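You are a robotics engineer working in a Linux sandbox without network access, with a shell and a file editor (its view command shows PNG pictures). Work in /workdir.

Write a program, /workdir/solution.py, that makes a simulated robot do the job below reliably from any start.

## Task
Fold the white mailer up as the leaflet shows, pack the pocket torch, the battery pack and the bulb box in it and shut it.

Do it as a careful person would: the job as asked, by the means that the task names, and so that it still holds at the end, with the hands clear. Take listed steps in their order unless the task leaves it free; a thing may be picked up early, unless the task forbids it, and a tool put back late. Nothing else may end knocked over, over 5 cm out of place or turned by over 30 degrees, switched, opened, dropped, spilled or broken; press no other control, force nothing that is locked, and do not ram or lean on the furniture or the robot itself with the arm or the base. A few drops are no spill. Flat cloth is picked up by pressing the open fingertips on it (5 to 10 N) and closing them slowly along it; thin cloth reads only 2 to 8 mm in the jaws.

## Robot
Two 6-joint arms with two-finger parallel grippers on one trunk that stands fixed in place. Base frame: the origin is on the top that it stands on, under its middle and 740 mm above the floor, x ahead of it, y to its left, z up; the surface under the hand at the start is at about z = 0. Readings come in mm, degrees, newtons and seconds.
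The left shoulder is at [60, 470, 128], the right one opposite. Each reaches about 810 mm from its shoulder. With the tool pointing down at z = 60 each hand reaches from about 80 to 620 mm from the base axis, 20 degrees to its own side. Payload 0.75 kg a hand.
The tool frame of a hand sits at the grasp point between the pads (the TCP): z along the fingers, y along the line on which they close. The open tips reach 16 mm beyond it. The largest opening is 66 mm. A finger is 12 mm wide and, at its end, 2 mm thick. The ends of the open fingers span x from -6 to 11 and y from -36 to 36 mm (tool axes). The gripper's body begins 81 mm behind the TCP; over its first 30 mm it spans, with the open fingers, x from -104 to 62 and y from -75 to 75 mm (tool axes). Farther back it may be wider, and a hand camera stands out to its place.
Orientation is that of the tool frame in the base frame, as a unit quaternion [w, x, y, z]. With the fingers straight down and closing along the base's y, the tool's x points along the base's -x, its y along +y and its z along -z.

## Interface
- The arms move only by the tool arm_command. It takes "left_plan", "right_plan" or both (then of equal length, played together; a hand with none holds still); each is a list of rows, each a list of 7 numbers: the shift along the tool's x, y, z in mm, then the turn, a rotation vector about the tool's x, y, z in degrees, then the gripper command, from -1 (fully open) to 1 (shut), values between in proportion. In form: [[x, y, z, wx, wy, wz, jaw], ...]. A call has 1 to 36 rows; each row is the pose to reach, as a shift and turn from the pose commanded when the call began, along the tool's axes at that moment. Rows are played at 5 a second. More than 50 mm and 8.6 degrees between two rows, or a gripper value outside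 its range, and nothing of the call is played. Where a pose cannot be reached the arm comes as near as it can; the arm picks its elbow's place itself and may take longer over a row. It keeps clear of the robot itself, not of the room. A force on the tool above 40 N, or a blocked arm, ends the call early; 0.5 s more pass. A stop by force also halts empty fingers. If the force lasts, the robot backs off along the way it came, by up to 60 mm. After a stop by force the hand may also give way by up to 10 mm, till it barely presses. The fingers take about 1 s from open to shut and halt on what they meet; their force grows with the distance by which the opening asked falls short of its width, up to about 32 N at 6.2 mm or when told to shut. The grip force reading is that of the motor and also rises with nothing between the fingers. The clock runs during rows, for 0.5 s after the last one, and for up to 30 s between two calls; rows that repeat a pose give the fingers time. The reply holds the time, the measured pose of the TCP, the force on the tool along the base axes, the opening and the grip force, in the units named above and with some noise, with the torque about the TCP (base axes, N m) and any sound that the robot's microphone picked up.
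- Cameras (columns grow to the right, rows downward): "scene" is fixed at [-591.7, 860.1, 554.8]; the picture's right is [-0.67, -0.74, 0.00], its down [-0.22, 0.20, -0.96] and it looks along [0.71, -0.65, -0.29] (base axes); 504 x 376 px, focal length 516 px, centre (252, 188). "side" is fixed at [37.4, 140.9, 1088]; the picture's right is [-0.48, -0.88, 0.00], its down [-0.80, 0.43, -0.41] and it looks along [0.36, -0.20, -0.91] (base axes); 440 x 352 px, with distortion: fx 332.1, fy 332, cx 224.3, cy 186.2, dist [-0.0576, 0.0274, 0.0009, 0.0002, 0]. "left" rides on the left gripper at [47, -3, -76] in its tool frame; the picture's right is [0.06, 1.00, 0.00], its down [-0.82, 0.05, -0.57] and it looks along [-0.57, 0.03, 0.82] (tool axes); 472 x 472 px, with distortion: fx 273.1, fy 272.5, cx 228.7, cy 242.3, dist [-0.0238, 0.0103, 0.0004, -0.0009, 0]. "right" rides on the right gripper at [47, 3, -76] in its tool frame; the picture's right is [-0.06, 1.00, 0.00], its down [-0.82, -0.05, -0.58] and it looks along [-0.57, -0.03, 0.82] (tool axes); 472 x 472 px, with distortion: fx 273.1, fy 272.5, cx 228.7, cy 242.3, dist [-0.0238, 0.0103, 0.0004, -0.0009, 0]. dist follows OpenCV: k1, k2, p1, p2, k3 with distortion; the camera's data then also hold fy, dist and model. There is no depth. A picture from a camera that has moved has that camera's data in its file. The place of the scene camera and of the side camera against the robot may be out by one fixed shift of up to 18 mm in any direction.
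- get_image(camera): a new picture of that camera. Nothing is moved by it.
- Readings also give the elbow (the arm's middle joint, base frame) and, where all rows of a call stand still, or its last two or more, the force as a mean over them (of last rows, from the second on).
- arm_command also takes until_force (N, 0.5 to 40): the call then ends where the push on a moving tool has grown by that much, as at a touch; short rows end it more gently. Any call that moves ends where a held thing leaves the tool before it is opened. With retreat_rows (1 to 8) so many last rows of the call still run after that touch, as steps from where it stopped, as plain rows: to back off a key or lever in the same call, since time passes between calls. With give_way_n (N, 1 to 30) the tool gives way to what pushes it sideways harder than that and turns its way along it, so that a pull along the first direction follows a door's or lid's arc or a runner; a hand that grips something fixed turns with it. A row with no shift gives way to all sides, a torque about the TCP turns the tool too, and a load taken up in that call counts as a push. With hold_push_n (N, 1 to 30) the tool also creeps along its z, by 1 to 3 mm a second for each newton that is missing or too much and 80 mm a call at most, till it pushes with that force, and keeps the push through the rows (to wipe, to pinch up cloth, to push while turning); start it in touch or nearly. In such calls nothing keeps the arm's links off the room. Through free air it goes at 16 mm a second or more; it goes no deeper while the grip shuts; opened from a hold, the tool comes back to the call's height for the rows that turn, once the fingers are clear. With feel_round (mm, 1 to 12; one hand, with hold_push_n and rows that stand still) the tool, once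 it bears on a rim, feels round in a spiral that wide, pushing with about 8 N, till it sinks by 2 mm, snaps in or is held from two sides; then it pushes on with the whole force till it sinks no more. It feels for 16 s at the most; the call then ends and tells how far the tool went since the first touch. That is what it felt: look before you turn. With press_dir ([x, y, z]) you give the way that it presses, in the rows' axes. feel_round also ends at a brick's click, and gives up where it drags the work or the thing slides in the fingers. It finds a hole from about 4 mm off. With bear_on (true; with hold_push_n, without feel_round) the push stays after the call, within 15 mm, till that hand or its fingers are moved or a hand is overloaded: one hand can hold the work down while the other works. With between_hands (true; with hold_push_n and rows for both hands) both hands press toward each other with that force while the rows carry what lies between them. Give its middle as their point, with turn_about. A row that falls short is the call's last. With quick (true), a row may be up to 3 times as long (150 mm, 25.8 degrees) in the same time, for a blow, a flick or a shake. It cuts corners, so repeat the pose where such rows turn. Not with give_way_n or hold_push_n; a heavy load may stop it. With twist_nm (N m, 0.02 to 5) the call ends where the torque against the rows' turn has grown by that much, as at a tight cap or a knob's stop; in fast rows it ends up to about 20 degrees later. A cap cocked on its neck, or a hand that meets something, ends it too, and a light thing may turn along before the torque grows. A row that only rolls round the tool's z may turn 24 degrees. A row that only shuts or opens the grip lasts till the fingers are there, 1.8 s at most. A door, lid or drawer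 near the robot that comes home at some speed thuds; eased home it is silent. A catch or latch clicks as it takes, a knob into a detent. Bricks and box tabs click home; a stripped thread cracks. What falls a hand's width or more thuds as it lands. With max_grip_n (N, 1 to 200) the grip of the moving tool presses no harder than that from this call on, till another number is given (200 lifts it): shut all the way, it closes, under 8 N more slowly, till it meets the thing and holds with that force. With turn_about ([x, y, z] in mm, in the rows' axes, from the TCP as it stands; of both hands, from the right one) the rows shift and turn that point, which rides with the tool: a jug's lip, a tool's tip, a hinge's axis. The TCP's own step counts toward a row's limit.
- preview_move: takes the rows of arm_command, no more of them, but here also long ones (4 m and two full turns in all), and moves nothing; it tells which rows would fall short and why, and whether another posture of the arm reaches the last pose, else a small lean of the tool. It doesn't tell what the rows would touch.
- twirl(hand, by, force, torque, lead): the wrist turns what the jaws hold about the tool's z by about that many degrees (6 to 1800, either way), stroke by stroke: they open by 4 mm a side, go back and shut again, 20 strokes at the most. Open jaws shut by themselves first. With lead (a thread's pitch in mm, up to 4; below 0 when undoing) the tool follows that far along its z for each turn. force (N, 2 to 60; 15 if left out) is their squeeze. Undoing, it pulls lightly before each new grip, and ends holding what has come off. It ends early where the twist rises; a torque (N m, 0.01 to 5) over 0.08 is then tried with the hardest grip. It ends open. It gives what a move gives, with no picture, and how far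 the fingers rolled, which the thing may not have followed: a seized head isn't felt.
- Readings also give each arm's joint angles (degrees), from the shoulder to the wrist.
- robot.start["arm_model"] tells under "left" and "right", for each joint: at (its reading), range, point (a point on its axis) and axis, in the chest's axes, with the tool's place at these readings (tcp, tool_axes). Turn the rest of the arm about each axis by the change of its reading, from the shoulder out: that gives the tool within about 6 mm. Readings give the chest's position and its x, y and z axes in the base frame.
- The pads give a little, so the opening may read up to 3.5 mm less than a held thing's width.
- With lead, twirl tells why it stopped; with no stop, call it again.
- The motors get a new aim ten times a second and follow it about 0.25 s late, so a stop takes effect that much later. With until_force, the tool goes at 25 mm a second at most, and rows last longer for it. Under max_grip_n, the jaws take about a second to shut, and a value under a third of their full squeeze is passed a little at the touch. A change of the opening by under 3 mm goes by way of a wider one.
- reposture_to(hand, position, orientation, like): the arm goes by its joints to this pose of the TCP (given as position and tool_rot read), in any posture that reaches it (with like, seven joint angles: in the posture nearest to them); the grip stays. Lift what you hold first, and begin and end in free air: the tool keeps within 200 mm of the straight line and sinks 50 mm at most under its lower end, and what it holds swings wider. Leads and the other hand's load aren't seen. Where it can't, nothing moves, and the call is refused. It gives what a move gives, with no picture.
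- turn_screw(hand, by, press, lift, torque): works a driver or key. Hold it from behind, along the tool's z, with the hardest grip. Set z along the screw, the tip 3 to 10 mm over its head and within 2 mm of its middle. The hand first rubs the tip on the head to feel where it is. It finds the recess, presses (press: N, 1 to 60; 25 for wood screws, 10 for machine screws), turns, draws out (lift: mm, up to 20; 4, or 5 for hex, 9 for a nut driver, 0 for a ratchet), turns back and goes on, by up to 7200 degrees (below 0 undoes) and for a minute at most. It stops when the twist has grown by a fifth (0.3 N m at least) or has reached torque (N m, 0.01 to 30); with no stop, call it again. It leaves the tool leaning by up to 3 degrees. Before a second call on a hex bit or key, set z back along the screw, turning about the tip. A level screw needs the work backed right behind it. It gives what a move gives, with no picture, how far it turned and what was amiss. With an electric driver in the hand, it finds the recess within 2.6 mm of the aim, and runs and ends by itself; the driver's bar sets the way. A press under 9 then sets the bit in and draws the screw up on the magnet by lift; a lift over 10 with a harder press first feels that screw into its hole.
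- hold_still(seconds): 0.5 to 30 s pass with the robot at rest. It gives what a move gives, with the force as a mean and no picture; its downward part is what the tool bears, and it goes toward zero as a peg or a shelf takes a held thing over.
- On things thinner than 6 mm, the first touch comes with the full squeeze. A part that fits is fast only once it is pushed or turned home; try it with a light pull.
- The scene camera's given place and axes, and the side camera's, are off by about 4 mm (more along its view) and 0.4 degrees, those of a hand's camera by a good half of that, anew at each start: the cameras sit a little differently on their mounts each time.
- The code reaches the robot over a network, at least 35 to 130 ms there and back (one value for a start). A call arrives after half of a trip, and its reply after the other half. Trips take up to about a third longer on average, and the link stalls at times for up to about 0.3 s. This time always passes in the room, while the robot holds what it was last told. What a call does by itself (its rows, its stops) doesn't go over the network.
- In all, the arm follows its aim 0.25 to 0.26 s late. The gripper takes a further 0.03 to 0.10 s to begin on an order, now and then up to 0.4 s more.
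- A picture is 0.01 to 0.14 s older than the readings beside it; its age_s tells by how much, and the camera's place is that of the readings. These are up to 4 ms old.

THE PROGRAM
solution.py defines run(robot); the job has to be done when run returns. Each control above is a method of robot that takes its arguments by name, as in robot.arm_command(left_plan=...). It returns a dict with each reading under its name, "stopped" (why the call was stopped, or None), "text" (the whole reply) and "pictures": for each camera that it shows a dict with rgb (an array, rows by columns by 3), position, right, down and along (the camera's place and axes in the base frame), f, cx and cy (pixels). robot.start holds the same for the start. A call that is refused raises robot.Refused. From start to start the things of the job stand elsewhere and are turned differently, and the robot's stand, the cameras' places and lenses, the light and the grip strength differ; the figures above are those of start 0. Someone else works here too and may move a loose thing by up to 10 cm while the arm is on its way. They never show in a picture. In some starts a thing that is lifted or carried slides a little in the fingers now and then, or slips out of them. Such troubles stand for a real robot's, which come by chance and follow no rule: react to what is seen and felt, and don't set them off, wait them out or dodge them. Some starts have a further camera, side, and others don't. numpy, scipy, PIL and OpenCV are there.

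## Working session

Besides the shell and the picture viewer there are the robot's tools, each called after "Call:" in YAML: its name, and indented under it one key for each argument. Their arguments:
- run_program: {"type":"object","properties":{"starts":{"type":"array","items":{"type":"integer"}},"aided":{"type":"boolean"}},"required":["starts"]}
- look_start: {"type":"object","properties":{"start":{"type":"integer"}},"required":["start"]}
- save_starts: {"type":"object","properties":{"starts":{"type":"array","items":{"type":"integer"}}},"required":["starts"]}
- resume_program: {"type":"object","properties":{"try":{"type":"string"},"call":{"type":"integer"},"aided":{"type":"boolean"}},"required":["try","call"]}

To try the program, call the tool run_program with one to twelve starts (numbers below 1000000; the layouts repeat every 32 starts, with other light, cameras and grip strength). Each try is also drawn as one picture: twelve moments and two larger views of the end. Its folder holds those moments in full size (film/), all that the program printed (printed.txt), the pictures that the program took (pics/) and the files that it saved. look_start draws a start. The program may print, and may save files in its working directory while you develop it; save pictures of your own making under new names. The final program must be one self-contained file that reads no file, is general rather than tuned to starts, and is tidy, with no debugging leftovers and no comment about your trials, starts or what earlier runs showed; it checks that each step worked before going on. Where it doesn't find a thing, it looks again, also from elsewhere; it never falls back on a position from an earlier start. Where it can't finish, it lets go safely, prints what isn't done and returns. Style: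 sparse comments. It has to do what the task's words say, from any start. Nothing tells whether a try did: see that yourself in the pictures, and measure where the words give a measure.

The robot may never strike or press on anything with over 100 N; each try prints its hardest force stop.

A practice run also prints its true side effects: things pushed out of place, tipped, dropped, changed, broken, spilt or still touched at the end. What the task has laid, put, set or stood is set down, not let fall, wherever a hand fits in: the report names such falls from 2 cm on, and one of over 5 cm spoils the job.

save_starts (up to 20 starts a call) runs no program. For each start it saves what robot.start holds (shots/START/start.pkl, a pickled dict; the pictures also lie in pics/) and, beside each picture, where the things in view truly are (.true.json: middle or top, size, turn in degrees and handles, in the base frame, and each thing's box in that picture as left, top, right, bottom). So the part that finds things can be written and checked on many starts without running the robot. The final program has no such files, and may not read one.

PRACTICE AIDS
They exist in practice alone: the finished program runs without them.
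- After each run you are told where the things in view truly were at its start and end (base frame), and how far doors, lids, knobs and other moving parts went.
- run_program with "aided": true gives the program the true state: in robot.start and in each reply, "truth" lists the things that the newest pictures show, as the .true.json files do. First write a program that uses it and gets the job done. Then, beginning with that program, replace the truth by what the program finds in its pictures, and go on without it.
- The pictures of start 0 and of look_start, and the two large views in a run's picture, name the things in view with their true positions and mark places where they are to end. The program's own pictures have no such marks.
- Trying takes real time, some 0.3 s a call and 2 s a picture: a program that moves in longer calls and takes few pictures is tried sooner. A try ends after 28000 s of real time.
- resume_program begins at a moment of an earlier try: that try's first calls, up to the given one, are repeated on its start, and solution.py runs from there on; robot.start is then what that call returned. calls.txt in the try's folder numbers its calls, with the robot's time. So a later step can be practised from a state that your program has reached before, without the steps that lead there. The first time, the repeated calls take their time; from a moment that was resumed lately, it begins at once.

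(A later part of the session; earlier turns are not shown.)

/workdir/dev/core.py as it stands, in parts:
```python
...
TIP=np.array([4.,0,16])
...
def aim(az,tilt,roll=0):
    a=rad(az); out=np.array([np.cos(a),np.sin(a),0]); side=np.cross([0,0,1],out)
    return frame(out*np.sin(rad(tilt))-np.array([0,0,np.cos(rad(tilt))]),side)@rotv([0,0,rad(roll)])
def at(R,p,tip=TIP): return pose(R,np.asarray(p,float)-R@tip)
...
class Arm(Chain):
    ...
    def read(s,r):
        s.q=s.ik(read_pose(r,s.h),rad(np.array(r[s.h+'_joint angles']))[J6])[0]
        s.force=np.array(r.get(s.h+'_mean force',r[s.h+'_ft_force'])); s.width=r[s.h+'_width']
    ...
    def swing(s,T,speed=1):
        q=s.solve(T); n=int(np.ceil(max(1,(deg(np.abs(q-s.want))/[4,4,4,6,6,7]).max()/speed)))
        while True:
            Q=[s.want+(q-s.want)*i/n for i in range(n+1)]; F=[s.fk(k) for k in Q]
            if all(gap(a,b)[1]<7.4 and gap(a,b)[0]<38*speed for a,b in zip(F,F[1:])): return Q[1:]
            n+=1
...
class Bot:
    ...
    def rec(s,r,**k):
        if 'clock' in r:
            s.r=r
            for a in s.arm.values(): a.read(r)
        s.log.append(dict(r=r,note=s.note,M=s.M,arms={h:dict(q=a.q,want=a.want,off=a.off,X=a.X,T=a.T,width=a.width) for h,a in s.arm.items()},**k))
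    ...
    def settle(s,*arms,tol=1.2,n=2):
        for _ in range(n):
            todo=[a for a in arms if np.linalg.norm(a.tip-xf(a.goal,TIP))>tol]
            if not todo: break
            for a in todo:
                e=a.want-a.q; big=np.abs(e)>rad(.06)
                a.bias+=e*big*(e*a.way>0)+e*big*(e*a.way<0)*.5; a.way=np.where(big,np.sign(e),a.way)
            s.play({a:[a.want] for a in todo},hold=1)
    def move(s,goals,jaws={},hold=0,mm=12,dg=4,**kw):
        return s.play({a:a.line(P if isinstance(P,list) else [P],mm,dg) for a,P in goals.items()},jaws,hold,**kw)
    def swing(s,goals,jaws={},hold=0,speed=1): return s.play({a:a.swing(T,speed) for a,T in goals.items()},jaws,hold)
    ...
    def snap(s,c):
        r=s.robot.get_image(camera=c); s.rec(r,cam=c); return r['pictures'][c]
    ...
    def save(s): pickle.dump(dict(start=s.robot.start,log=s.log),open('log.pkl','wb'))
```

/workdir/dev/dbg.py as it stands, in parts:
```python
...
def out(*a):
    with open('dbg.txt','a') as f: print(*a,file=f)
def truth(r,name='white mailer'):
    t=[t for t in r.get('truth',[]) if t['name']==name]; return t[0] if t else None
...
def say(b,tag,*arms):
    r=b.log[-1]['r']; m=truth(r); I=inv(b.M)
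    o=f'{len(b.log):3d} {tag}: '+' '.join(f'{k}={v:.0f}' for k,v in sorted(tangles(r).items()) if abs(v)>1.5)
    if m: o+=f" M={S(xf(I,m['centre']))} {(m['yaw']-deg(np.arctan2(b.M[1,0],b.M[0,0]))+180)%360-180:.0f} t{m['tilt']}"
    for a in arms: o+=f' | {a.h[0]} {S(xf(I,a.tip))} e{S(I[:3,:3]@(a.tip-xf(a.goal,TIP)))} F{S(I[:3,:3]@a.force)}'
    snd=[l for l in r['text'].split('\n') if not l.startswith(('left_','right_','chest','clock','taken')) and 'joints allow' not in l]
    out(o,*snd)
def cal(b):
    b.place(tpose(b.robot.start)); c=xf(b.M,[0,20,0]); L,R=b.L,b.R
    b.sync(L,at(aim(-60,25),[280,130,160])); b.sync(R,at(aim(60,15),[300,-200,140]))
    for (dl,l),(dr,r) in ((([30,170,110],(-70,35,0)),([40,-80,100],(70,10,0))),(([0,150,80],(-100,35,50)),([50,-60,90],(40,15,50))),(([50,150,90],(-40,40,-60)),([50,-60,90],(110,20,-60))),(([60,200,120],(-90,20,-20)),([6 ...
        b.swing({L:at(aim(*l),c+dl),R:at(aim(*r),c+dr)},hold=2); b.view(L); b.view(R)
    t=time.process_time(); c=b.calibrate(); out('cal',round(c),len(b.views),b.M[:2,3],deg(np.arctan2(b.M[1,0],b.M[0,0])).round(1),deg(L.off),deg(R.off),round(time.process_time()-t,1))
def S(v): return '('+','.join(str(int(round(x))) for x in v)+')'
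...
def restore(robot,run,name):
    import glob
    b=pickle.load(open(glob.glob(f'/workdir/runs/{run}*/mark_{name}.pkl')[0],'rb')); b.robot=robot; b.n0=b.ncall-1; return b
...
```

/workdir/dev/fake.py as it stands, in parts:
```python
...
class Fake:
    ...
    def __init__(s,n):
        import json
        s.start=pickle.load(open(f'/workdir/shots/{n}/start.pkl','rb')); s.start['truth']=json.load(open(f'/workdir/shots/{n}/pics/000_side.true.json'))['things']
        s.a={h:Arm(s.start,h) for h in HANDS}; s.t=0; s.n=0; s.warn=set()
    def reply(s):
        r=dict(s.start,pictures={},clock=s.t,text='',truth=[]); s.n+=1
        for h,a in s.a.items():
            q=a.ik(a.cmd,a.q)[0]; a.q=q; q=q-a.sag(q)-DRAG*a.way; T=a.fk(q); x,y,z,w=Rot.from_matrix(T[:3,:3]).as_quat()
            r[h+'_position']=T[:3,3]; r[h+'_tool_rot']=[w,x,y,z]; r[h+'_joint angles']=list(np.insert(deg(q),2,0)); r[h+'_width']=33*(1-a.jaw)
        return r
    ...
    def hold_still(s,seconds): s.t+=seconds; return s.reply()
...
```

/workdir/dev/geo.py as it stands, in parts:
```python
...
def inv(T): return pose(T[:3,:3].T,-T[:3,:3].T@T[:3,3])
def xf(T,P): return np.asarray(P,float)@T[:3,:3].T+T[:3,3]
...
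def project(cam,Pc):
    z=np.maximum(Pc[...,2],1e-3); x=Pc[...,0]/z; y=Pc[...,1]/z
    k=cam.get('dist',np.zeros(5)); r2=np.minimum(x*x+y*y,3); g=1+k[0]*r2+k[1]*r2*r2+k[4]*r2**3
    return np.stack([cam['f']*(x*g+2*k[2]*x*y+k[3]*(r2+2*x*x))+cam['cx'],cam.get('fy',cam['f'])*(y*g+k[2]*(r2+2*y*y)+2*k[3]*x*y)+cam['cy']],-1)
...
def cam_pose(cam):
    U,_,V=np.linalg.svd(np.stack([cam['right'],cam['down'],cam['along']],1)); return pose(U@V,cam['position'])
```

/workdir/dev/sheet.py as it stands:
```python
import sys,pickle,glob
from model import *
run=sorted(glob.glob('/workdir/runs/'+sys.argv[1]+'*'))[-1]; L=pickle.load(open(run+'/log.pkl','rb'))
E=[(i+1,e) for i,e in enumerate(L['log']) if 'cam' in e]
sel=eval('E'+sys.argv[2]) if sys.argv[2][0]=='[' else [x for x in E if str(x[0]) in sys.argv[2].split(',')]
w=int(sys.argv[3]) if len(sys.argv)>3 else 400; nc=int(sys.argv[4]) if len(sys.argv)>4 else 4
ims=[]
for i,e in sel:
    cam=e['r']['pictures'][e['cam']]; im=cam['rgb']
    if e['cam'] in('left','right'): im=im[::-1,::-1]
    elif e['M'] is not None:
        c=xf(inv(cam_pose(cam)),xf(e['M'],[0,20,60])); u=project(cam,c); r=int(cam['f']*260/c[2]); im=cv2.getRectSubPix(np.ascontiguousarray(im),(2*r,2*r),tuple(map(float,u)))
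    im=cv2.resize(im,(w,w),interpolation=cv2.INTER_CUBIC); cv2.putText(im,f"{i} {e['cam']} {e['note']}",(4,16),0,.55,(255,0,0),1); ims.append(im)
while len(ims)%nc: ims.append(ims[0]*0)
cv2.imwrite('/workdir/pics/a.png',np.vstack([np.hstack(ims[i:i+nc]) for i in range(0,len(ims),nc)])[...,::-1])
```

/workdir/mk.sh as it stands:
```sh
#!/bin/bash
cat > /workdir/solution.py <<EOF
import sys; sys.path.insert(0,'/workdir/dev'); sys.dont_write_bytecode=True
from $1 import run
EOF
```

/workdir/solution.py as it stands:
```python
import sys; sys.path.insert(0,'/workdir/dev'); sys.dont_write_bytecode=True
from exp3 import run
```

Call:
resume_program:
  try: "011_start22"
  call: 17
  aided: true

```text
start 22: the program ran to its end; ended at 116 s after 41 calls; force stops 0; side effects: mailer is still touched; picture: runs/013_start22/film.png
truly, at the start (base frame, mm): white mailer middle [209.0, -131.0, 2.0], turned -94.0 degrees; pocket torch middle [409.0, 81.0, 9.0], turned 174.0 degrees; white mailer inside top [213.0, -131.0, 3.0], turned -94.0 degrees; battery pack middle [303.0, -429.0, 8.0], turned 161.0 degrees; bulb box middle [581.0, -428.0, 8.0], turned 178.0 degrees; lens disc middle [408.0, 435.0, 9.0], turned -90.0 degrees; reflector cup middle [328.0, 435.0, 12.0], turned -90.0 degrees; driver block middle [503.0, 440.0, 13.0], turned -90.0 degrees; lens disc middle [408.0, 360.0, 9.0], turned -90.0 degrees; alloy thumb nut middle [483.0, 380.0, 9.0], turned 90.0 degrees; reflector cup middle [328.0, 360.0, 12.0], turned -90.0 degrees; lamp module middle [258.0, 435.0, 8.0], turned -90.0 degrees; lamp module middle [258.0, 360.0, 8.0], turned -90.0 degrees; lens disc middle [408.0, 285.0, 9.0], turned -90.0 degrees; alloy thumb nut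 middle [533.0, 335.0, 9.0], turned 90.0 degrees; reflector cup middle [328.0, 285.0, 12.0], turned -90.0 degrees
truly, at the end (base frame, mm): white mailer middle [211.0, -126.0, 2.0], turned -94.0 degrees; pocket torch middle [409.0, 81.0, 9.0], turned 174.0 degrees; white mailer inside top [215.0, -126.0, 3.0], turned -94.0 degrees; battery pack middle [303.0, -429.0, 8.0], turned 161.0 degrees; bulb box middle [581.0, -428.0, 8.0], turned 178.0 degrees; white mailer right outer wall middle [203.0, -246.0, 2.0], turned to 0.0 degrees (shut 90.0, open 0.0); white mailer left wall top middle [219.0, -5.0, 59.0], turned to 1.4 degrees (shut 90.0, open 0.0); white mailer left outer wall middle [218.0, -22.0, 29.0], turned to 59.9 degrees (shut 90.0, open 0.0); white mailer front wall middle [128.0, -120.0, 2.0], turned to 0.1 degrees (shut 90.0, open 0.0); white mailer right front ear middle [121.0, -228.0, 2.0], turned to 0.0 degrees (shut 90.0, open 0.0); white mailer back wall middle [295.0, -132.0, 2.0], turned to 0.0 degrees (shut 90.0, open 0.0); white mailer right back ear middle [286.0, -240.0, 2.0], turned to 0.0 degrees (shut 90.0, open 0.0); white mailer left inner wall middle [220.0, 1.0, 93.0], turned to 20.5 degrees (shut 90.0, open 0.0); white mailer right wall top middle [200.0, -281.0, 2.0], turned to -0.0 degrees (shut 90.0, open 0.0); white mailer left front ear middle [136.0, -13.0, 2.0], turned to -0.0 degrees (shut 90.0, open 0.0); white mailer left back ear middle [301.0, -24.0, 2.0], turned to 0.1 degrees (shut 90.0, open 0.0)
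truly, parts that move: white mailer right outer wall turns from 90 (shut) to 0 (open) degrees: 0 at the start, 0 to 0 on the way, 0 at the end; white mailer left inner wall turns from 90 (shut) to 0 (open) degrees: 0 at the start, 0 to 47 on the way, 20.5 at the end; white mailer front wall turns from 90 (shut) to 0 (open) degrees: 0.1 at the start, 0.1 to 0.1 on the way, 0.1 at the end; white mailer right front ear turns from 90 (shut) to 0 (open) degrees: 0 at the start, 0 to 0 on the way, 0 at the end; white mailer back wall turns from 90 (shut) to 0 (open) degrees: 0 at the start, 0 to 0 on the way, 0 at the end; white mailer right back ear turns from 90 (shut) to 0 (open) degrees: 0 at the start, 0 to 0 on the way, 0 at the end; white mailer left wall top turns from 90 (shut) to 0 (open) degrees: 0 at the start, -0.3 to 13.1 on the way, 1.4 at the end; white mailer left outer wall turns from 90 (shut) to 0 (open) degrees: 0.2 at the start, -0.1 to 121.9 on the way, 59.9 at the end
```

```bash
cd /workdir; cat runs/013*/dbg.txt; cd dev; python3 sheet.py 013 '[0:15]' 260 5
```

```text
 [-222,5.6 F(0,-2) 2/0/0] [-220,15.9 F(-1,-1) -0/7/7] [-217,27.3 F(-5,2) -0/12/12] [-208,41.3 F(-6,6) -0/13/26] [-195,53.4 F(-2,5) -0/10/47]
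 rel 0/-0/19
under 2/2/22
MARK under 30
30 19/7/31  rel 5/3/24
50 39/7/31  rel 15/1/20
70 60/6/29  rel 26/1/20
90 81/4/26  rel 37/1/20
110 101/4/25  rel 48/1/20
130 122/3/23  rel 60/1/21
5 60/1/21
20 60/1/20
```

View /workdir/pics/a.png

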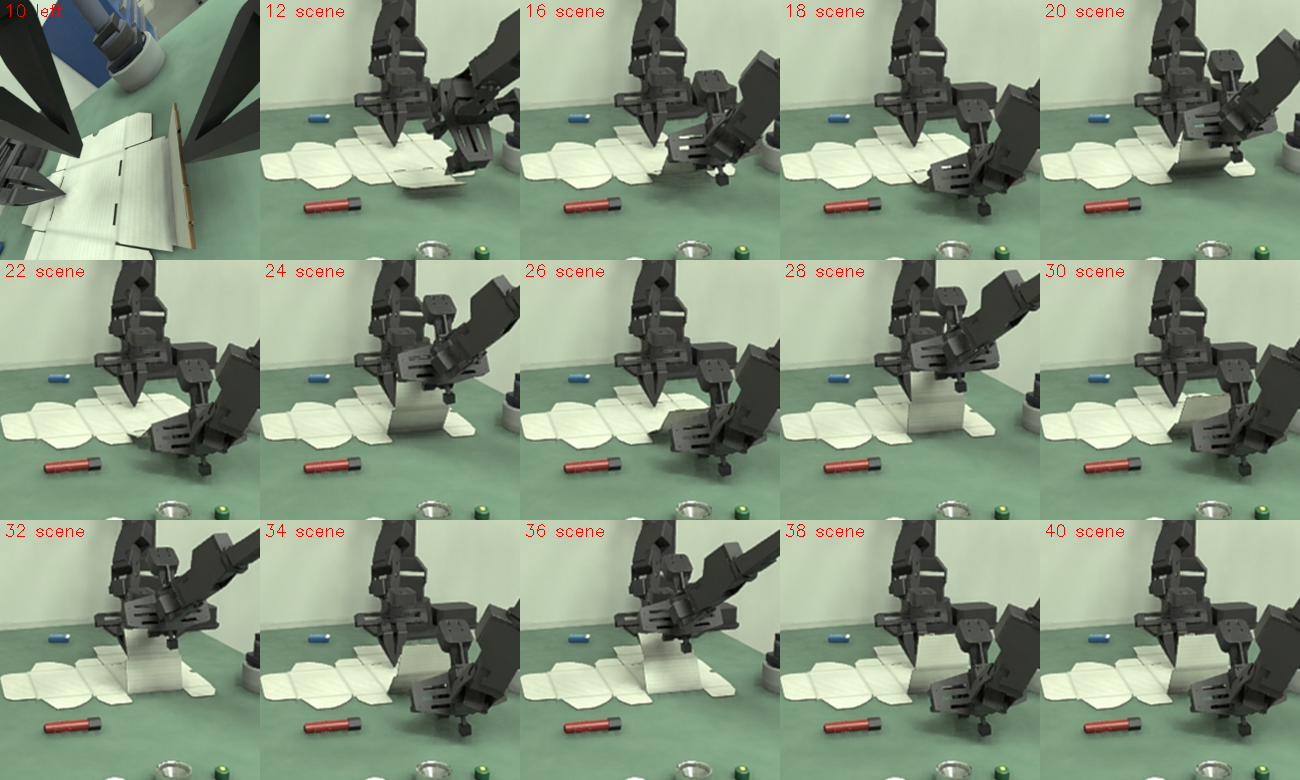

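```bash
cd /workdir/dev; cat > t9.py <<'EOF'
import pickle,json
from model import *
ims=[]
xs=np.arange(760,-120,-4.); ys=np.arange(380,-640,-4.); X,Y=np.meshgrid(xs,ys,indexing='ij'); P=np.stack([X,Y,0*X],-1)
for n in range(32):
    s=pickle.load(open(f'/workdir/shots/{n}/start.pkl','rb')); cam=s['pictures']['side']
    uv=project(cam,xf(inv(cam_pose(cam)),P)).astype(np.float32); im=cv2.remap(cam['rgb'],uv[...,0],uv[...,1],cv2.INTER_LINEAR)
    for x in (0,500): im[int((760-x)/4),::3]=(255,0,0)
    im[::3,int(380/4)]=(255,0,0); cv2.putText(im,str(n),(3,14),0,.5,(255,0,0),1); ims.append(im)
cv2.imwrite('/workdir/pics/a.png',np.vstack([np.hstack(ims[i:i+6]+[ims[0]*0]*(6-len(ims[i:i+6]))) for i in range(0,32,6)])[...,::-1])
EOF
python3 t9.py; cat ../shots/*/pics/*.true.json | grep -o '"name": "[^"]*leaflet[^"]*"' | sort | uniq -c
```

```text
      8 "name": "mailer leaflet"
      4 "name": "work light leaflet"
```

View /workdir/pics/a.png

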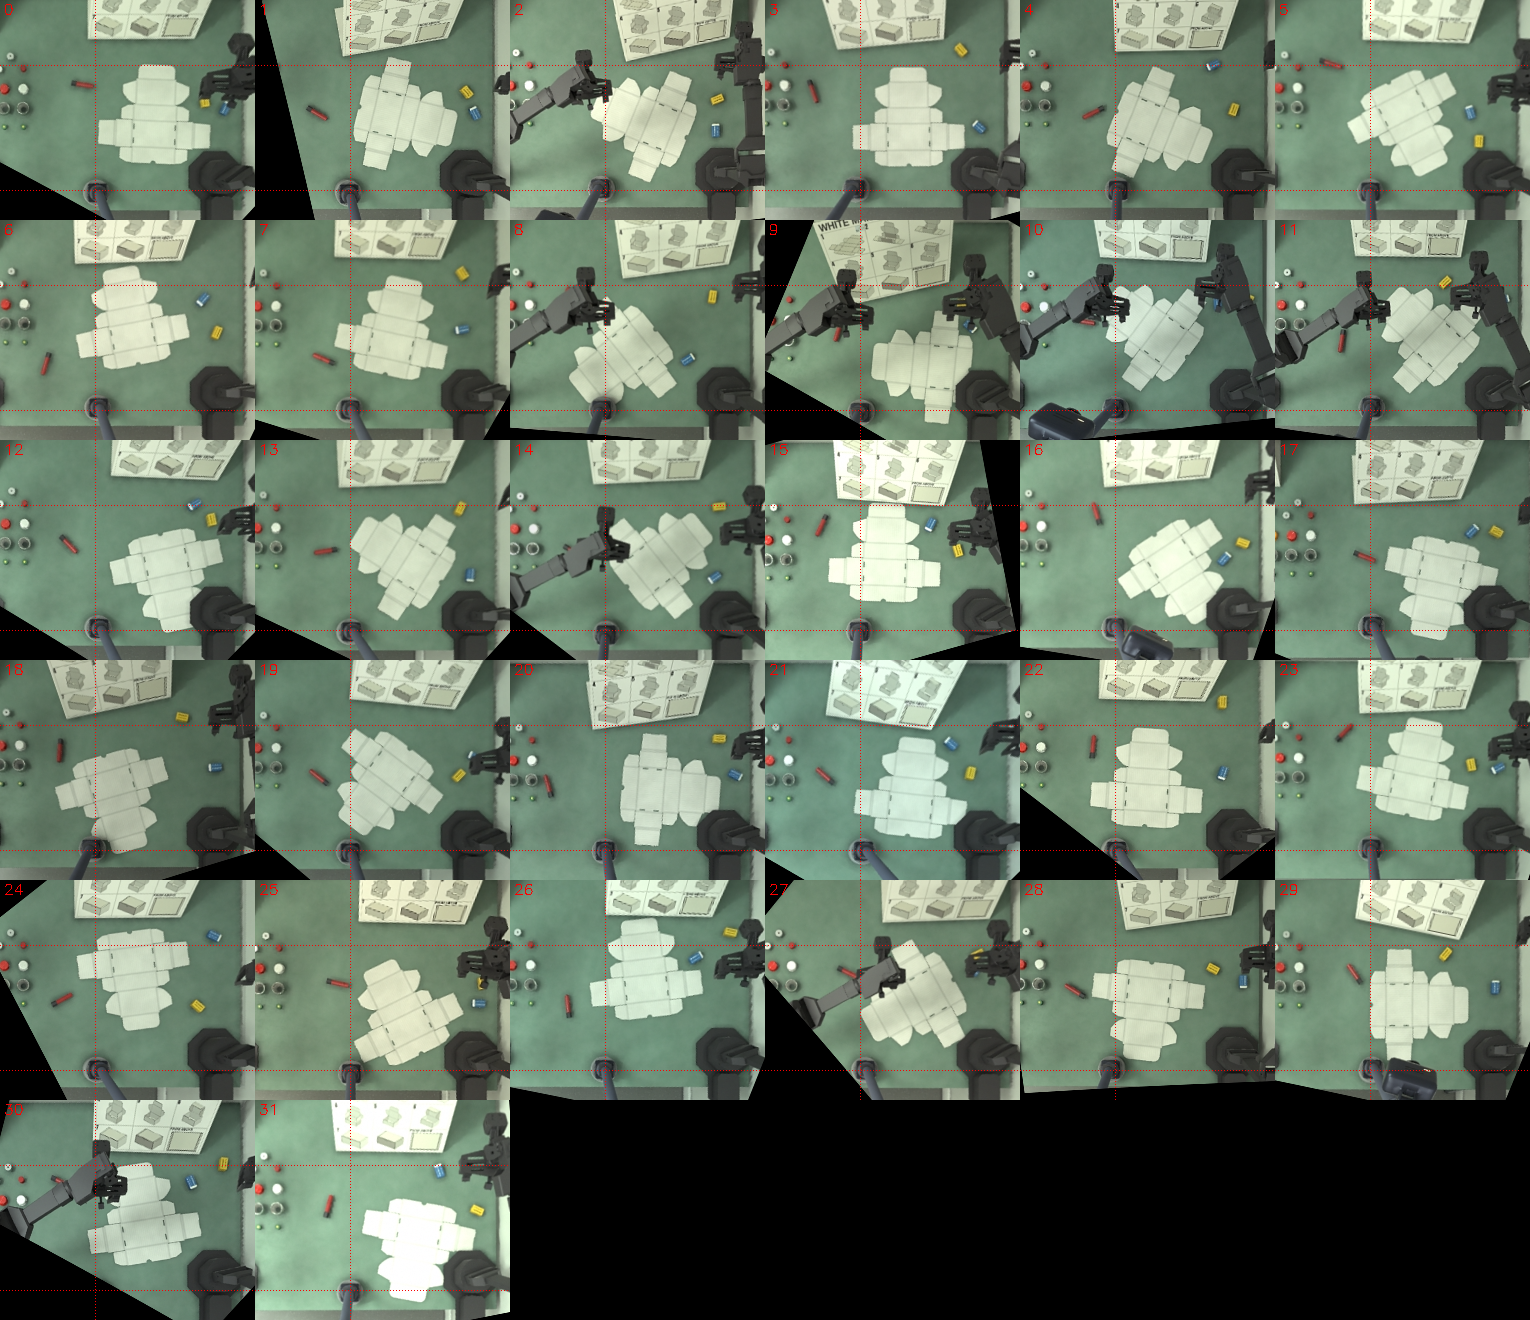

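```bash
cd /workdir/dev; cat > exp4.py <<'EOF'
from dbg import *
def run(robot):
    b=restore(robot,'013','under'); L,R=b.L,b.R; M=b.M
    try:
        N=('outer-','top-','inner-')
        b.move({R:M@at(aim(180,35,0),[55,0,-2])}); 
        P=lambda x,z,t=50:M@at(aim(0,t,0),[x,0,z])
        Q=lambda a,r,t=50:P(-88.3-r*np.cos(rad(a))-3*np.sin(rad(a)),r*np.sin(rad(a))-3*np.cos(rad(a))+1.5,t)
        def st(tag): b.snap('scene'); say(b,tag)
        b.move({L:[Q(a,105,55) for a in range(10,61,10)]+[Q(70,90,55),Q(80,70,55),Q(90,55,55)]+[Q(a,55,55) for a in range(100,141,10)]}); st('140')
        b.move({R:M@at(aim(180,35,0),[55,0,10])});b.move({R:M@at(aim(180,35,0),[200,0,60])}); st('free')
        b.move({L:[Q(a,55,55) for a in (150,160,170)]}); st('170')
        back=lambda A:b.move({L:[Q(a,55,55) for a in range(A,59,-10)]+[Q(45,80,55)]},hold=2)
        b.move({L:[Q(a,55,55) for a in (180,186)]},hold=1); st('186'); out(L.force)
        b.move({R:M@at(aim(180,35,0),[75,0,20])});b.move({R:M@at(aim(180,35,0),[75,0,-1])})
        back(180); st('rel')
        b.move({L:[Q(a,55,55) for a in range(60,187,9)]}); b.rec(robot.hold_still(seconds=20)); st('held 20')
        back(180); st('rel')
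        b.move({L:[P(-200,170,40),P(-60,200,20),P(-20,120,10),P(-55,50,10)]},mm=20); st('inside')
        for A in (60,30,0):
            W=lambda a:P(-88.3-50*np.cos(rad(a))+4*np.sin(rad(a)),50*np.sin(rad(a))+4*np.cos(rad(a))-1,-20)
            b.move({L:[W(a) for a in range(110,A-1,-10)]}); st(f'back {A}')
            b.move({L:[W(a) for a in range(A,121,10)]},hold=2); st(' rel')
    finally: b.save()
EOF
cd ..; ./mk.sh exp4
```

```text
(no output)
```

Call:
resume_program:
  try: "013_start22"
  call: 30
  aided: true

```text
start 22: the program crashed; ended at 100 s after 19 calls; force stops 1, the hardest at 40 N; side effects: mailer is still touched; picture: runs/014_start22/film.png
truly, at the start (base frame, mm): white mailer middle [209.0, -131.0, 2.0], turned -94.0 degrees; pocket torch middle [409.0, 81.0, 9.0], turned 174.0 degrees; white mailer inside top [213.0, -131.0, 3.0], turned -94.0 degrees; battery pack middle [303.0, -429.0, 8.0], turned 161.0 degrees; bulb box middle [581.0, -428.0, 8.0], turned 178.0 degrees; lens disc middle [408.0, 435.0, 9.0], turned -90.0 degrees; reflector cup middle [328.0, 435.0, 12.0], turned -90.0 degrees; driver block middle [503.0, 440.0, 13.0], turned -90.0 degrees; lens disc middle [408.0, 360.0, 9.0], turned -90.0 degrees; alloy thumb nut middle [483.0, 380.0, 9.0], turned 90.0 degrees; reflector cup middle [328.0, 360.0, 12.0], turned -90.0 degrees; lamp module middle [258.0, 435.0, 8.0], turned -90.0 degrees; lamp module middle [258.0, 360.0, 8.0], turned -90.0 degrees; lens disc middle [408.0, 285.0, 9.0], turned -90.0 degrees; alloy thumb nut middle [533.0, 335.0, 9.0], turned 90.0 degrees; reflector cup middle [328.0, 285.0, 12.0], turned -90.0 degrees
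truly, at the end (base frame, mm): white mailer middle [210.0, -271.0, 2.0], turned -89.0 degrees; pocket torch middle [409.0, 81.0, 9.0], turned 174.0 degrees; white mailer inside top [214.0, -270.0, 3.0], turned -89.0 degrees; battery pack middle [303.0, -429.0, 8.0], turned 161.0 degrees; bulb box middle [581.0, -428.0, 8.0], turned 178.0 degrees; white mailer left outer wall middle [208.0, -151.0, 8.0], turned to 12.1 degrees (shut 90.0, open 0.0); white mailer left wall top middle [207.0, -117.0, 16.0], turned to 1.1 degrees (shut 90.0, open 0.0); white mailer left front ear middle [126.0, -164.0, 2.0], turned to 0.0 degrees (shut 90.0, open 0.0); white mailer left back ear middle [291.0, -161.0, 2.0], turned to 0.1 degrees (shut 90.0, open 0.0); white mailer front wall middle [127.0, -272.0, 2.0], turned to 0.1 degrees (shut 90.0, open 0.0); white mailer back wall middle [295.0, -269.0, 2.0], turned to 0.0 degrees (shut 90.0, open 0.0); white mailer left inner wall middle [207.0, -88.0, 33.0], turned to 20.2 degrees (shut 90.0, open 0.0); white mailer left lid wing middle [375.0, -167.0, 2.0], turned to 0.0 degrees (shut 90.0, open 0.0); white mailer right outer wall middle [213.0, -390.0, 2.0], turned to -0.0 degrees (shut 90.0, open 0.0); white mailer lid middle [377.0, -267.0, 2.0], turned to -0.0 degrees (shut 90.0, open 0.0); white mailer right front ear middle [130.0, -380.0, 2.0], turned to 1.2 degrees (shut 90.0, open 0.0)
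truly, parts that move: white mailer right outer wall turns from 90 (shut) to 0 (open) degrees: 0 at the start, 0 to 2.1 on the way, -0 at the end; white mailer left inner wall turns from 90 (shut) to 0 (open) degrees: 0 at the start, 0 to 46.9 on the way, 20.2 at the end; white mailer front wall turns from 90 (shut) to 0 (open) degrees: 0.1 at the start, 0.1 to 0.1 on the way, 0.1 at the end; white mailer right front ear turns from 90 (shut) to 0 (open) degrees: 0 at the start, 0 to 1.7 on the way, 1.2 at the end; white mailer back wall turns from 90 (shut) to 0 (open) degrees: 0 at the start, 0 to 0 on the way, 0 at the end; white mailer right back ear turns from 90 (shut) to 0 (open) degrees: 0 at the start, 0 to 1.7 on the way, 1.3 at the end; white mailer left wall top turns from 90 (shut) to 0 (open) degrees: 0 at the start, -0.2 to 12.9 on the way, 1.1 at the end; white mailer left outer wall turns from 90 (shut) to 0 (open) degrees: 0.2 at the start, -0.1 to 32.4 on the way, 12.1 at the end
Traceback (most recent call last):
  File "/workdir/dev/exp4.py", line 19, in run
    b.move({L:[P(-200,170,40),P(-60,200,20),P(-20,120,10),P(-55,50,10)]},mm=20); st('inside')
    ~~~~~~^^^^^^^^^^^^^^^^^^^^^^^^^^^^^^^^^^^^^^^^^^^^^^^^^^^^^^^^^^^^^^^^^^^^^
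  File "/workdir/dev/core.py", line 107, in move
    return s.play({a:a.line(P if isinstance(P,list) else [P],mm,dg) for a,P in goals.items()},jaws,hold,**kw)
                     ~~~~~~^^^^^^^^^^^^^^^^^^^^^^^^^^^^^^^^^^^^^^^^
  File "/workdir/dev/core.py", line 55, in line
    for i in range(n): Q.append(s.solve(blend(A,B,(i+1)/n),Q[-1]))
                                ~~~~~~~^^^^^^^^^^^^^^^^^^^^^^^^^^
  File "/workdir/dev/core.py", line 49, in solve
    if e>1: raise Trouble(f'{s.h} hand cannot reach {T[:3,3]}')
            ^^^^^^^^^^^^^^^^^^^^^^^^^^^^^^^^^^^^^^^^^^^^^^^^^^^
core.Trouble: left hand cannot reach [ 212.1 -113.1  136.5]
```

```bash
cd /workdir; cat runs/014*/dbg.txt runs/014*/printed.txt; cd dev; python3 sheet.py 014 '[0:15]' 260 5
```

```text
  4 140: bear+=2 fear+=2 inner-=21 outer+=2 outer-=32 top-=2 M=(75,0,4) 1 t2
  7 free: bear+=2 inner-=21 outer+=2 outer-=27 top-=2 M=(81,1,8) 1 t3
  9 170: inner-=22 outer-=22 top-=2 M=(106,2,2) 2 t0
 11 186: inner-=21 outer-=19 top-=2 M=(109,3,2) 2 t0
[-1.8  6.1  4.8]
 15 rel: inner-=20 outer-=17 M=(111,3,2) 3 t0
 18 held 20: inner-=20 outer-=12 M=(139,7,2) 4 t0
 20 rel: inner-=20 outer-=12 M=(139,7,2) 4 t0
Traceback (most recent call last):
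  File "/workdir/dev/exp4.py", line 19, in run
    b.move({L:[P(-200,170,40),P(-60,200,20),P(-20,120,10),P(-55,50,10)]},mm=20); st('inside')
    ~~~~~~^^^^^^^^^^^^^^^^^^^^^^^^^^^^^^^^^^^^^^^^^^^^^^^^^^^^^^^^^^^^^^^^^^^^^
  File "/workdir/dev/core.py", line 107, in move
    return s.play({a:a.line(P if isinstance(P,list) else [P],mm,dg) for a,P in goals.items()},jaws,hold,**kw)
                     ~~~~~~^^^^^^^^^^^^^^^^^^^^^^^^^^^^^^^^^^^^^^^^
  File "/workdir/dev/core.py", line 55, in line
    for i in range(n): Q.append(s.solve(blend(A,B,(i+1)/n),Q[-1]))
                                ~~~~~~~^^^^^^^^^^^^^^^^^^^^^^^^^^
  File "/workdir/dev/core.py", line 49, in solve
    if e>1: raise Trouble(f'{s.h} hand cannot reach {T[:3,3]}')
            ^^^^^^^^^^^^^^^^^^^^^^^^^^^^^^^^^^^^^^^^^^^^^^^^^^^
core.Trouble: left hand cannot reach [ 212.1 -113.1  136.5]
```

View /workdir/pics/a.png

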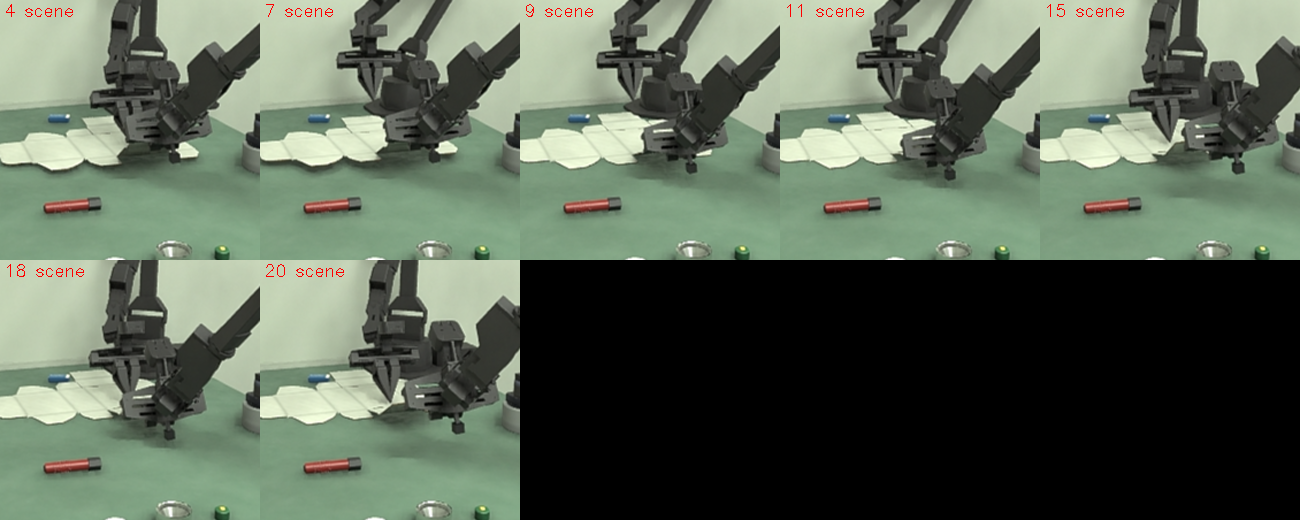

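```bash
cd /workdir/dev; cat > lg.py <<'EOF'
import sys,glob
from dbg import *
run=sorted(glob.glob('/workdir/runs/'+sys.argv[1]+'*'))[-1]; L=pickle.load(open(run+'/log.pkl','rb'))['log']
for i in range(int(sys.argv[2]),int(sys.argv[3])+1):
    e=L[i-1]; r=e['r']
    if 'left_position' not in r: continue
    I=inv(e['M']); o=f"{i} {e['note']}"
    for h,a in e['arms'].items():
        if len(sys.argv)>4 and h[0]!=sys.argv[4]: continue
        o+=f" | {h[0]} {xf(I@a['T'],TIP)} F{S(I[:3,:3]@r[h+'_ft_force'])} q{S(deg(a['q']))} dq{deg(a['want']-a['q'])} w{a['width']:.0f}"
    m=truth(r); print(o,S(xf(I,m['centre'])) if m else '',r['stopped'] or '')
EOF
python3 lg.py 014 1 6; python3 lg.py 013 1 3 r;python3 lg.py 013 13 16 r; cat ../runs/014*/printed.txt | head -3
```

```text
1  | l [-204.1    5.4    5.5] F(-16,-4,11) q(52,19,136,120,41,-158) dq[ 0.9  0.3 -0.3 -0.2  0.  -0.1] w0 | r [45.8  1.5  4.7] F(7,-2,19) q(55,0,138,26,27,-53) dq[ 0.   1.2  0.1 -0.7  0.1  0.4] w0 (-5,0,2) 
2  | l [-220.4    1.     5.6] F(1,-1,0) q(49,18,139,118,43,-158) dq[ 3.1  1.6 -2.9  2.4 -1.9  0.2] w0 | r [50.5  4.7  9.4] F(-4,2,-2) q(48,-3,148,82,22,-113) dq[ 0.2  1.8  0.4  0.5 -0.1 -0.9] w0 (-5,0,2) 
3  | l [-74.    3.6  41.3] F(-5,-1,2) q(65,25,110,102,23,-126) dq[ 1.9  3.3 -5.6 -4.1 -1.3  5.6] w0 | r [51.2  5.3  9.9] F(-2,2,-1) q(47,-3,149,82,22,-114) dq[ 0.5  2.   0.2 -0.4 -0.1 -0.3] w0 (75,0,4) 
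5  | l [-73.2   3.6  41.8] F(-5,-1,2) q(65,25,110,102,23,-126) dq[ 1.8  3.3 -5.4 -4.  -1.2  5.2] w0 | r [50.9  5.9 21.6] F(-1,-2,-4) q(47,-6,148,75,23,-105) dq[ 0.5  1.7  0.2 -1.1 -0.1  0.4] w0 (80,1,8) 
6  | l [-72.5   3.5  42.2] F(-4,-1,2) q(66,25,110,102,23,-126) dq[ 1.8  3.3 -5.4 -4.2 -1.2  5.5] w0 | r [196.3   4.3  68.5] F(-2,2,0) q(6,-34,158,46,58,-107) dq[ 0.6  1.5  0.3 -1.6 -0.5  0.6] w0 (81,1,8) 
1  | r [45.7  1.3  4.4] F(7,-2,22) q(55,0,138,26,27,-53) dq[-0.   1.1  0.2 -0.6  0.1  0.8] w0 (-5,-1,2) 
2  | r [46.1  1.3  4.7] F(7,-2,22) q(55,0,138,26,27,-53) dq[ 0.1  1.1  0.2 -0.6 -0.2  0.3] w0 (-4,-1,2) 
3  | r [46.1  1.3  4.7] F(6,-1,22) q(55,0,138,26,27,-53) dq[ 0.1  1.1  0.2 -0.6 -0.2  0.3] w0 (-4,-1,2) 
13  | r [45.9  1.5  4.7] F(6,-1,20) q(55,0,138,26,27,-53) dq[ 0.   1.2  0.1 -0.7  0.1  0.5] w0 (-5,0,2) 
14  | r [45.8  1.5  4.7] F(7,-2,19) q(55,0,138,26,27,-53) dq[ 0.   1.2  0.1 -0.7  0.1  0.4] w0 (-5,0,2) 
15  | r [45.8  1.5  4.7] F(5,-1,19) q(55,0,138,26,27,-53) dq[ 0.   1.2  0.2 -0.8  0.1  0.6] w0 (-5,0,2) 
Traceback (most recent call last):
```

```bash
cd /workdir; sed -n '14,34p' runs/013*/calls.txt | tr '\n' ';'; echo; sed -n '26,36p' runs/014*/calls.txt| tr '\n' ';'; python3 -c "
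import pickle,glob
L=pickle.load(open(glob.glob('runs/014*/log.pkl')[0],'rb'))
print(L['start']['clock'],L['log'][0]['r']['clock'],L['log'][1]['r']['clock']); print(L['log'][1]['r']['text'][:600]); print(L['start']['left_position'],L['log'][0]['r']['left_position'])"
```

```text
14 23.2 s get_image;15 27.6 s arm_command;16 28.5 s arm_command;17 30.2 s arm_command;18 31.4 s arm_command;19 33.3 s arm_command;20 34.9 s arm_command;21 36.5 s arm_command;22 38.2 s arm_command;23 39.5 s arm_command;24 40.9 s arm_command;25 42.3 s arm_command;26 42.3 s get_image;27 44.1 s arm_command;28 44.2 s get_image;29 47.4 s arm_command;30 49.6 s arm_command;31 51.3 s arm_command;32 51.4 s get_image;33 53.2 s arm_command;34 53.2 s get_image;
26 42.2 s get_image;27 44.0 s arm_command;28 44.0 s get_image;29 47.2 s arm_command;30 49.3 s arm_command;31 50.7 s arm_command;32 55.9 s arm_command;33 55.9 s get_image;34 57.1 s arm_command;35 60.5 s arm_command;36 60.6 s get_image;49.3 49.6 50.7
clock: 50.7
left_position: [218.8, 98.3, 13.7]
left_tool_rot: [0.334, 0.667, 0.57, -0.345]
left_ft_force: [-0.7, -0.7, -0.2]
left_torque: [0.0, 0.01, 0.06]
left_width: 0.1
left_gripper_force: 0.5
left_joint angles: [49.5, 17.6, 0.0, 138.6, 117.7, 43.1, -158.5]
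left_elbow: [155.8, 359.3, 396.8]
right_position: [212.5, -190.6, 24.8]
right_tool_rot: [0.235, -0.647, 0.692, 0.219]
right_ft_force: [2.6, 3.4, -2.0]
right_torque: [-0.08, 0.0, -0.06]
right_width: 0.0
right_gripper_force: 24.2
right_joint angles: [47.7, -2.9, 0.0, 148.5, 81.4, 22.3, -113.0]
right_elbow: [89.8, -434.4, 428.4]
right joint
[219.0, 98.1, 13.7] [221.9, 81.7, 13.5]
```

```bash
cd /workdir/dev; cat > exp4.py <<'EOF'
from dbg import *
def run(robot):
    b=Bot(robot); L,R=b.L,b.R
    try:
        cal(b); M=b.M; RH=aim(180,30,0)
        b.swing({R:M@at(RH,[75,0,30]),L:M@at(aim(0,20,90),[-232,0,60])},{R:1}); b.settle(R)
        b.move({R:M@at(RH,[75,0,-2])},mm=6); say(b,'hold',R)
        low=np.array([4,-33,16.]); N=('outer-','top-','inner-')
        P=lambda x,z,t:M@at(aim(0,t,90),[x,0,z],low)
        Q=lambda a,r,t:P(-88.3-r*np.cos(rad(a))-1.5*np.sin(rad(a)),r*np.sin(rad(a))-1.5*np.cos(rad(a))+1.5,t)
        def st(tag): b.snap('scene'); say(b,tag)
        b.swing({L:P(-232,40,15)}); b.settle(L); b.move({L:P(-228,-1,15)},mm=6); b.move({L:P(-215,-1,15)},mm=3)
        for x,z,t in ((-213,12,18),(-210,22,26),(-203,30,34),(-195,36,42),(-185,45,48)):
            b.move({L:P(x,z,t)},mm=3); say(b,f'{x} {z}',L)
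        b.move({L:[Q(a,105,50) for a in range(30,61,10)]+[Q(70,90,50),Q(80,70,50),Q(90,55,50)]}); st('90')
        b.move({L:[Q(a,50,50) for a in range(100,141,10)]}); st('140')
        b.move({L:[Q(a,50,50) for a in (150,160,170)]}); st('170')
        back=lambda A:b.move({L:[Q(a,50,50) for a in range(A,69,-10)]+[Q(55,70,50)]},hold=2)
        b.move({L:[Q(a,50,50) for a in (180,)]},hold=1); st('180'); out(L.force)
        back(180); st('rel')
        b.move({L:[Q(a,50,50) for a in range(70,181,10)]}); b.rec(robot.hold_still(seconds=20)); st('held 20')
        back(180); st('rel')
        b.move({L:[P(-200,170,40),P(-250,220,20)]},mm=20); 
        b.move({R:[M@at(RH,[75,0,30]),M@at(aim(180,20,0),[0,0,60]),M@at(aim(180,20,0),[-40,0,50])]})
        W=lambda a:M@at(aim(180,20,0),[-88.3-45*np.cos(rad(a))+4*np.sin(rad(a)),0,45*np.sin(rad(a))+4*np.cos(rad(a))-3])
        st('in')
    finally: b.save()
EOF
python3 fake.py exp4 22
```

```text
Traceback (most recent call last):
  File "/workdir/dev/fake.py", line 34, in <module>
    f=Fake(int(sys.argv[2])); importlib.import_module(sys.argv[1]).run(f); print('time',round(f.t),'calls',f.n)
                              ~~~~~~~~~~~~~~~~~~~~~~~~~~~~~~~~~~~~~~~~^^^
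  File "/workdir/dev/exp4.py", line 14, in run
    b.move({L:P(x,z,t)},mm=3); say(b,f'{x} {z}',L)
    ~~~~~~^^^^^^^^^^^^^^^^^^^
  File "/workdir/dev/core.py", line 107, in move
    return s.play({a:a.line(P if isinstance(P,list) else [P],mm,dg) for a,P in goals.items()},jaws,hold,**kw)
                     ~~~~~~^^^^^^^^^^^^^^^^^^^^^^^^^^^^^^^^^^^^^^^^
  File "/workdir/dev/core.py", line 55, in line
    for i in range(n): Q.append(s.solve(blend(A,B,(i+1)/n),Q[-1]))
                                ~~~~~~~^^^^^^^^^^^^^^^^^^^^^^^^^^
  File "/workdir/dev/core.py", line 49, in solve
    if e>1: raise Trouble(f'{s.h} hand cannot reach {T[:3,3]}')
            ^^^^^^^^^^^^^^^^^^^^^^^^^^^^^^^^^^^^^^^^^^^^^^^^^^^
core.Trouble: left hand cannot reach [217.6  50.   70. ]
```

```bash
cd /workdir/dev; python3 - <<'EOF'
s=open('exp4.py').read()
s=s.replace("low=np.array([4,-33,16.])","low=np.array([4,33,16.])").replace("aim(0,t,90)","aim(0,t,-90)").replace("aim(0,20,90)","aim(0,20,-90)")
i=s.index("        b.move({L:[P(-200,170,40)")
s=s[:i]+"""        b.move({L:[P(-200,170,40),P(-200,200,20)]},mm=20)
        b.swing({L:M@at(aim(0,10,-90),[-60,0,190])},{L:1}); b.move({L:M@at(aim(0,10,-90),[-60,0,110])})
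        W=lambda a:M@at(aim(0,0,-90),[-88.3-50*np.cos(rad(a))+4*np.sin(rad(a)),0,50*np.sin(rad(a))+4*np.cos(rad(a))-1])
        b.move({L:[M@at(aim(0,0,-90),[-90,0,110]),M@at(aim(0,0,-90),[-130,0,80]),W(45)]}); st('back 45')
        b.move({L:[W(30),W(15),W(0)]}); st('back 0')
        b.move({L:[W(15),W(30),W(45),M@at(aim(0,0,-90),[-130,0,80]),M@at(aim(0,0,-90),[-130,0,180])]},hold=2); st('rel')
    finally: b.save()
"""
open('exp4.py','w').write(s)
EOF
python3 fake.py exp4 22
```

```text
time 96 calls 48
```

Call:
run_program:
  starts: [22]
  aided: true

```text
start 22: the program ran to its end; ended at 98 s after 48 calls; force stops 0; side effects: mailer is still touched; picture: runs/015_start22/film.png
truly, at the start (base frame, mm): white mailer middle [209.0, -131.0, 2.0], turned -94.0 degrees; pocket torch middle [409.0, 81.0, 9.0], turned 174.0 degrees; white mailer inside top [213.0, -131.0, 3.0], turned -94.0 degrees; battery pack middle [303.0, -429.0, 8.0], turned 161.0 degrees; bulb box middle [581.0, -428.0, 8.0], turned 178.0 degrees; lens disc middle [408.0, 435.0, 9.0], turned -90.0 degrees; reflector cup middle [328.0, 435.0, 12.0], turned -90.0 degrees; driver block middle [503.0, 440.0, 13.0], turned -90.0 degrees; lens disc middle [408.0, 360.0, 9.0], turned -90.0 degrees; alloy thumb nut middle [483.0, 380.0, 9.0], turned 90.0 degrees; reflector cup middle [328.0, 360.0, 12.0], turned -90.0 degrees; lamp module middle [258.0, 435.0, 8.0], turned -90.0 degrees; lamp module middle [258.0, 360.0, 8.0], turned -90.0 degrees; lens disc middle [408.0, 285.0, 9.0], turned -90.0 degrees; alloy thumb nut middle [533.0, 335.0, 9.0], turned 90.0 degrees; reflector cup middle [328.0, 285.0, 12.0], turned -90.0 degrees
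truly, at the end (base frame, mm): white mailer middle [215.0, -126.0, 2.0], turned -96.0 degrees; pocket torch middle [409.0, 81.0, 9.0], turned 174.0 degrees; white mailer inside top [219.0, -126.0, 3.0], turned -96.0 degrees; battery pack middle [303.0, -429.0, 8.0], turned 161.0 degrees; bulb box middle [581.0, -428.0, 8.0], turned 178.0 degrees; white mailer right outer wall middle [203.0, -245.0, 2.0], turned to 0.1 degrees (shut 90.0, open 0.0); white mailer right wall top middle [199.0, -280.0, 2.0], turned to -0.0 degrees (shut 90.0, open 0.0); white mailer right front ear middle [122.0, -225.0, 2.0], turned to 0.0 degrees (shut 90.0, open 0.0); white mailer right back ear middle [286.0, -242.0, 2.0], turned to 0.0 degrees (shut 90.0, open 0.0); white mailer right inner wall middle [195.0, -314.0, 2.0], turned to -0.0 degrees (shut 90.0, open 0.0); white mailer front wall middle [132.0, -117.0, 2.0], turned to 0.1 degrees (shut 90.0, open 0.0); white mailer back wall middle [299.0, -134.0, 2.0], turned to 0.0 degrees (shut 90.0, open 0.0); white mailer right lid wing middle [370.0, -243.0, 2.0], turned to 0.0 degrees (shut 90.0, open 0.0); white mailer lid middle [381.0, -143.0, 2.0], turned to -0.0 degrees (shut 90.0, open 0.0); white mailer left inner wall middle [234.0, 59.0, 16.0], turned to 28.7 degrees (shut 90.0, open 0.0); white mailer left outer wall middle [228.0, -6.0, 2.0], turned to 0.0 degrees (shut 90.0, open 0.0)
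truly, parts that move: white mailer left inner wall turns from 90 (shut) to 0 (open) degrees: 0 at the start, 0 to 62.9 on the way, 28.7 at the end; white mailer left wall top turns from 90 (shut) to 0 (open) degrees: 0 at the start, -0.3 to 8.3 on the way, -0.3 at the end; white mailer left outer wall turns from 90 (shut) to 0 (open) degrees: -0 at the start, -0.1 to 1.8 on the way, 0 at the end; white mailer left back ear turns from 90 (shut) to 0 (open) degrees: 0 at the start, 0 to 0 on the way, -0 at the end; white mailer left lid wing turns from 90 (shut) to 0 (open) degrees: 0 at the start, 0 to 0 on the way, 0 at the end; white mailer left front ear turns from 90 (shut) to 0 (open) degrees: -0 at the start, -0 to -0 on the way, -0 at the end; white mailer right back ear turns from 90 (shut) to 0 (open) degrees: 0 at the start, 0 to 0 on the way, 0 at the end; white mailer back wall turns from 90 (shut) to 0 (open) degrees: -0 at the start, -0 to -0 on the way, 0 at the end
```

```bash
cd /workdir; cat runs/015*/dbg.txt runs/015*/printed.txt; cd dev; python3 sheet.py 015 '[8:18]' 260 5
```

```text
cal 11 8 [ 211. -132.] -93.4 [-0.6 -0.5  0.2  1.6  0.   3.8] [ 1.3 -0.1 -0.3 -1.8 -1.6  2.4] 0.3
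 16 hold:  M=(-6,0,2) -1 t0 | r (70,1,5) e(-5,1,7) F(8,-3,22)
 20 -213 12: outer-=2 M=(-6,1,2) -1 t0 | l (-192,2,14) e(-10,2,-8) F(-1,1,-1)
 21 -210 22: inner-=7 top-=6 M=(-6,1,2) -1 t0 | l (-192,3,29) e(-12,3,-7) F(-4,1,2)
 22 -203 30: inner-=11 top-=8 M=(-6,2,2) -2 t0 | l (-192,6,40) e(-16,6,-9) F(-13,0,6)
 23 -195 36: inner-=38 top-=3 M=(-5,4,2) -3 t0 | l (-183,12,63) e(-13,12,5) F(-18,-2,15)
 24 -185 45: inner-=63 top-=4 M=(-5,4,2) -3 t0 | l (-165,11,84) e(-2,11,14) F(-4,1,9)
 26 90:  M=(-5,4,2) -3 t0
 28 140:  M=(-5,4,2) -3 t0
 30 170:  M=(-5,4,2) -3 t0
 32 180:  M=(-5,4,2) -3 t0
[-2.1  4.7  3.2]
 34 rel: inner-=29 M=(-5,4,2) -3 t0
 37 held 20:  M=(-6,4,2) -3 t0
 39 rel: inner-=29 M=(-6,4,2) -3 t0
 44 back 45: inner-=29 M=(-6,4,2) -3 t0
 46 back 0: inner-=29 M=(-6,4,2) -3 t0
 48 rel: inner-=29 M=(-6,4,2) -3 t0
```

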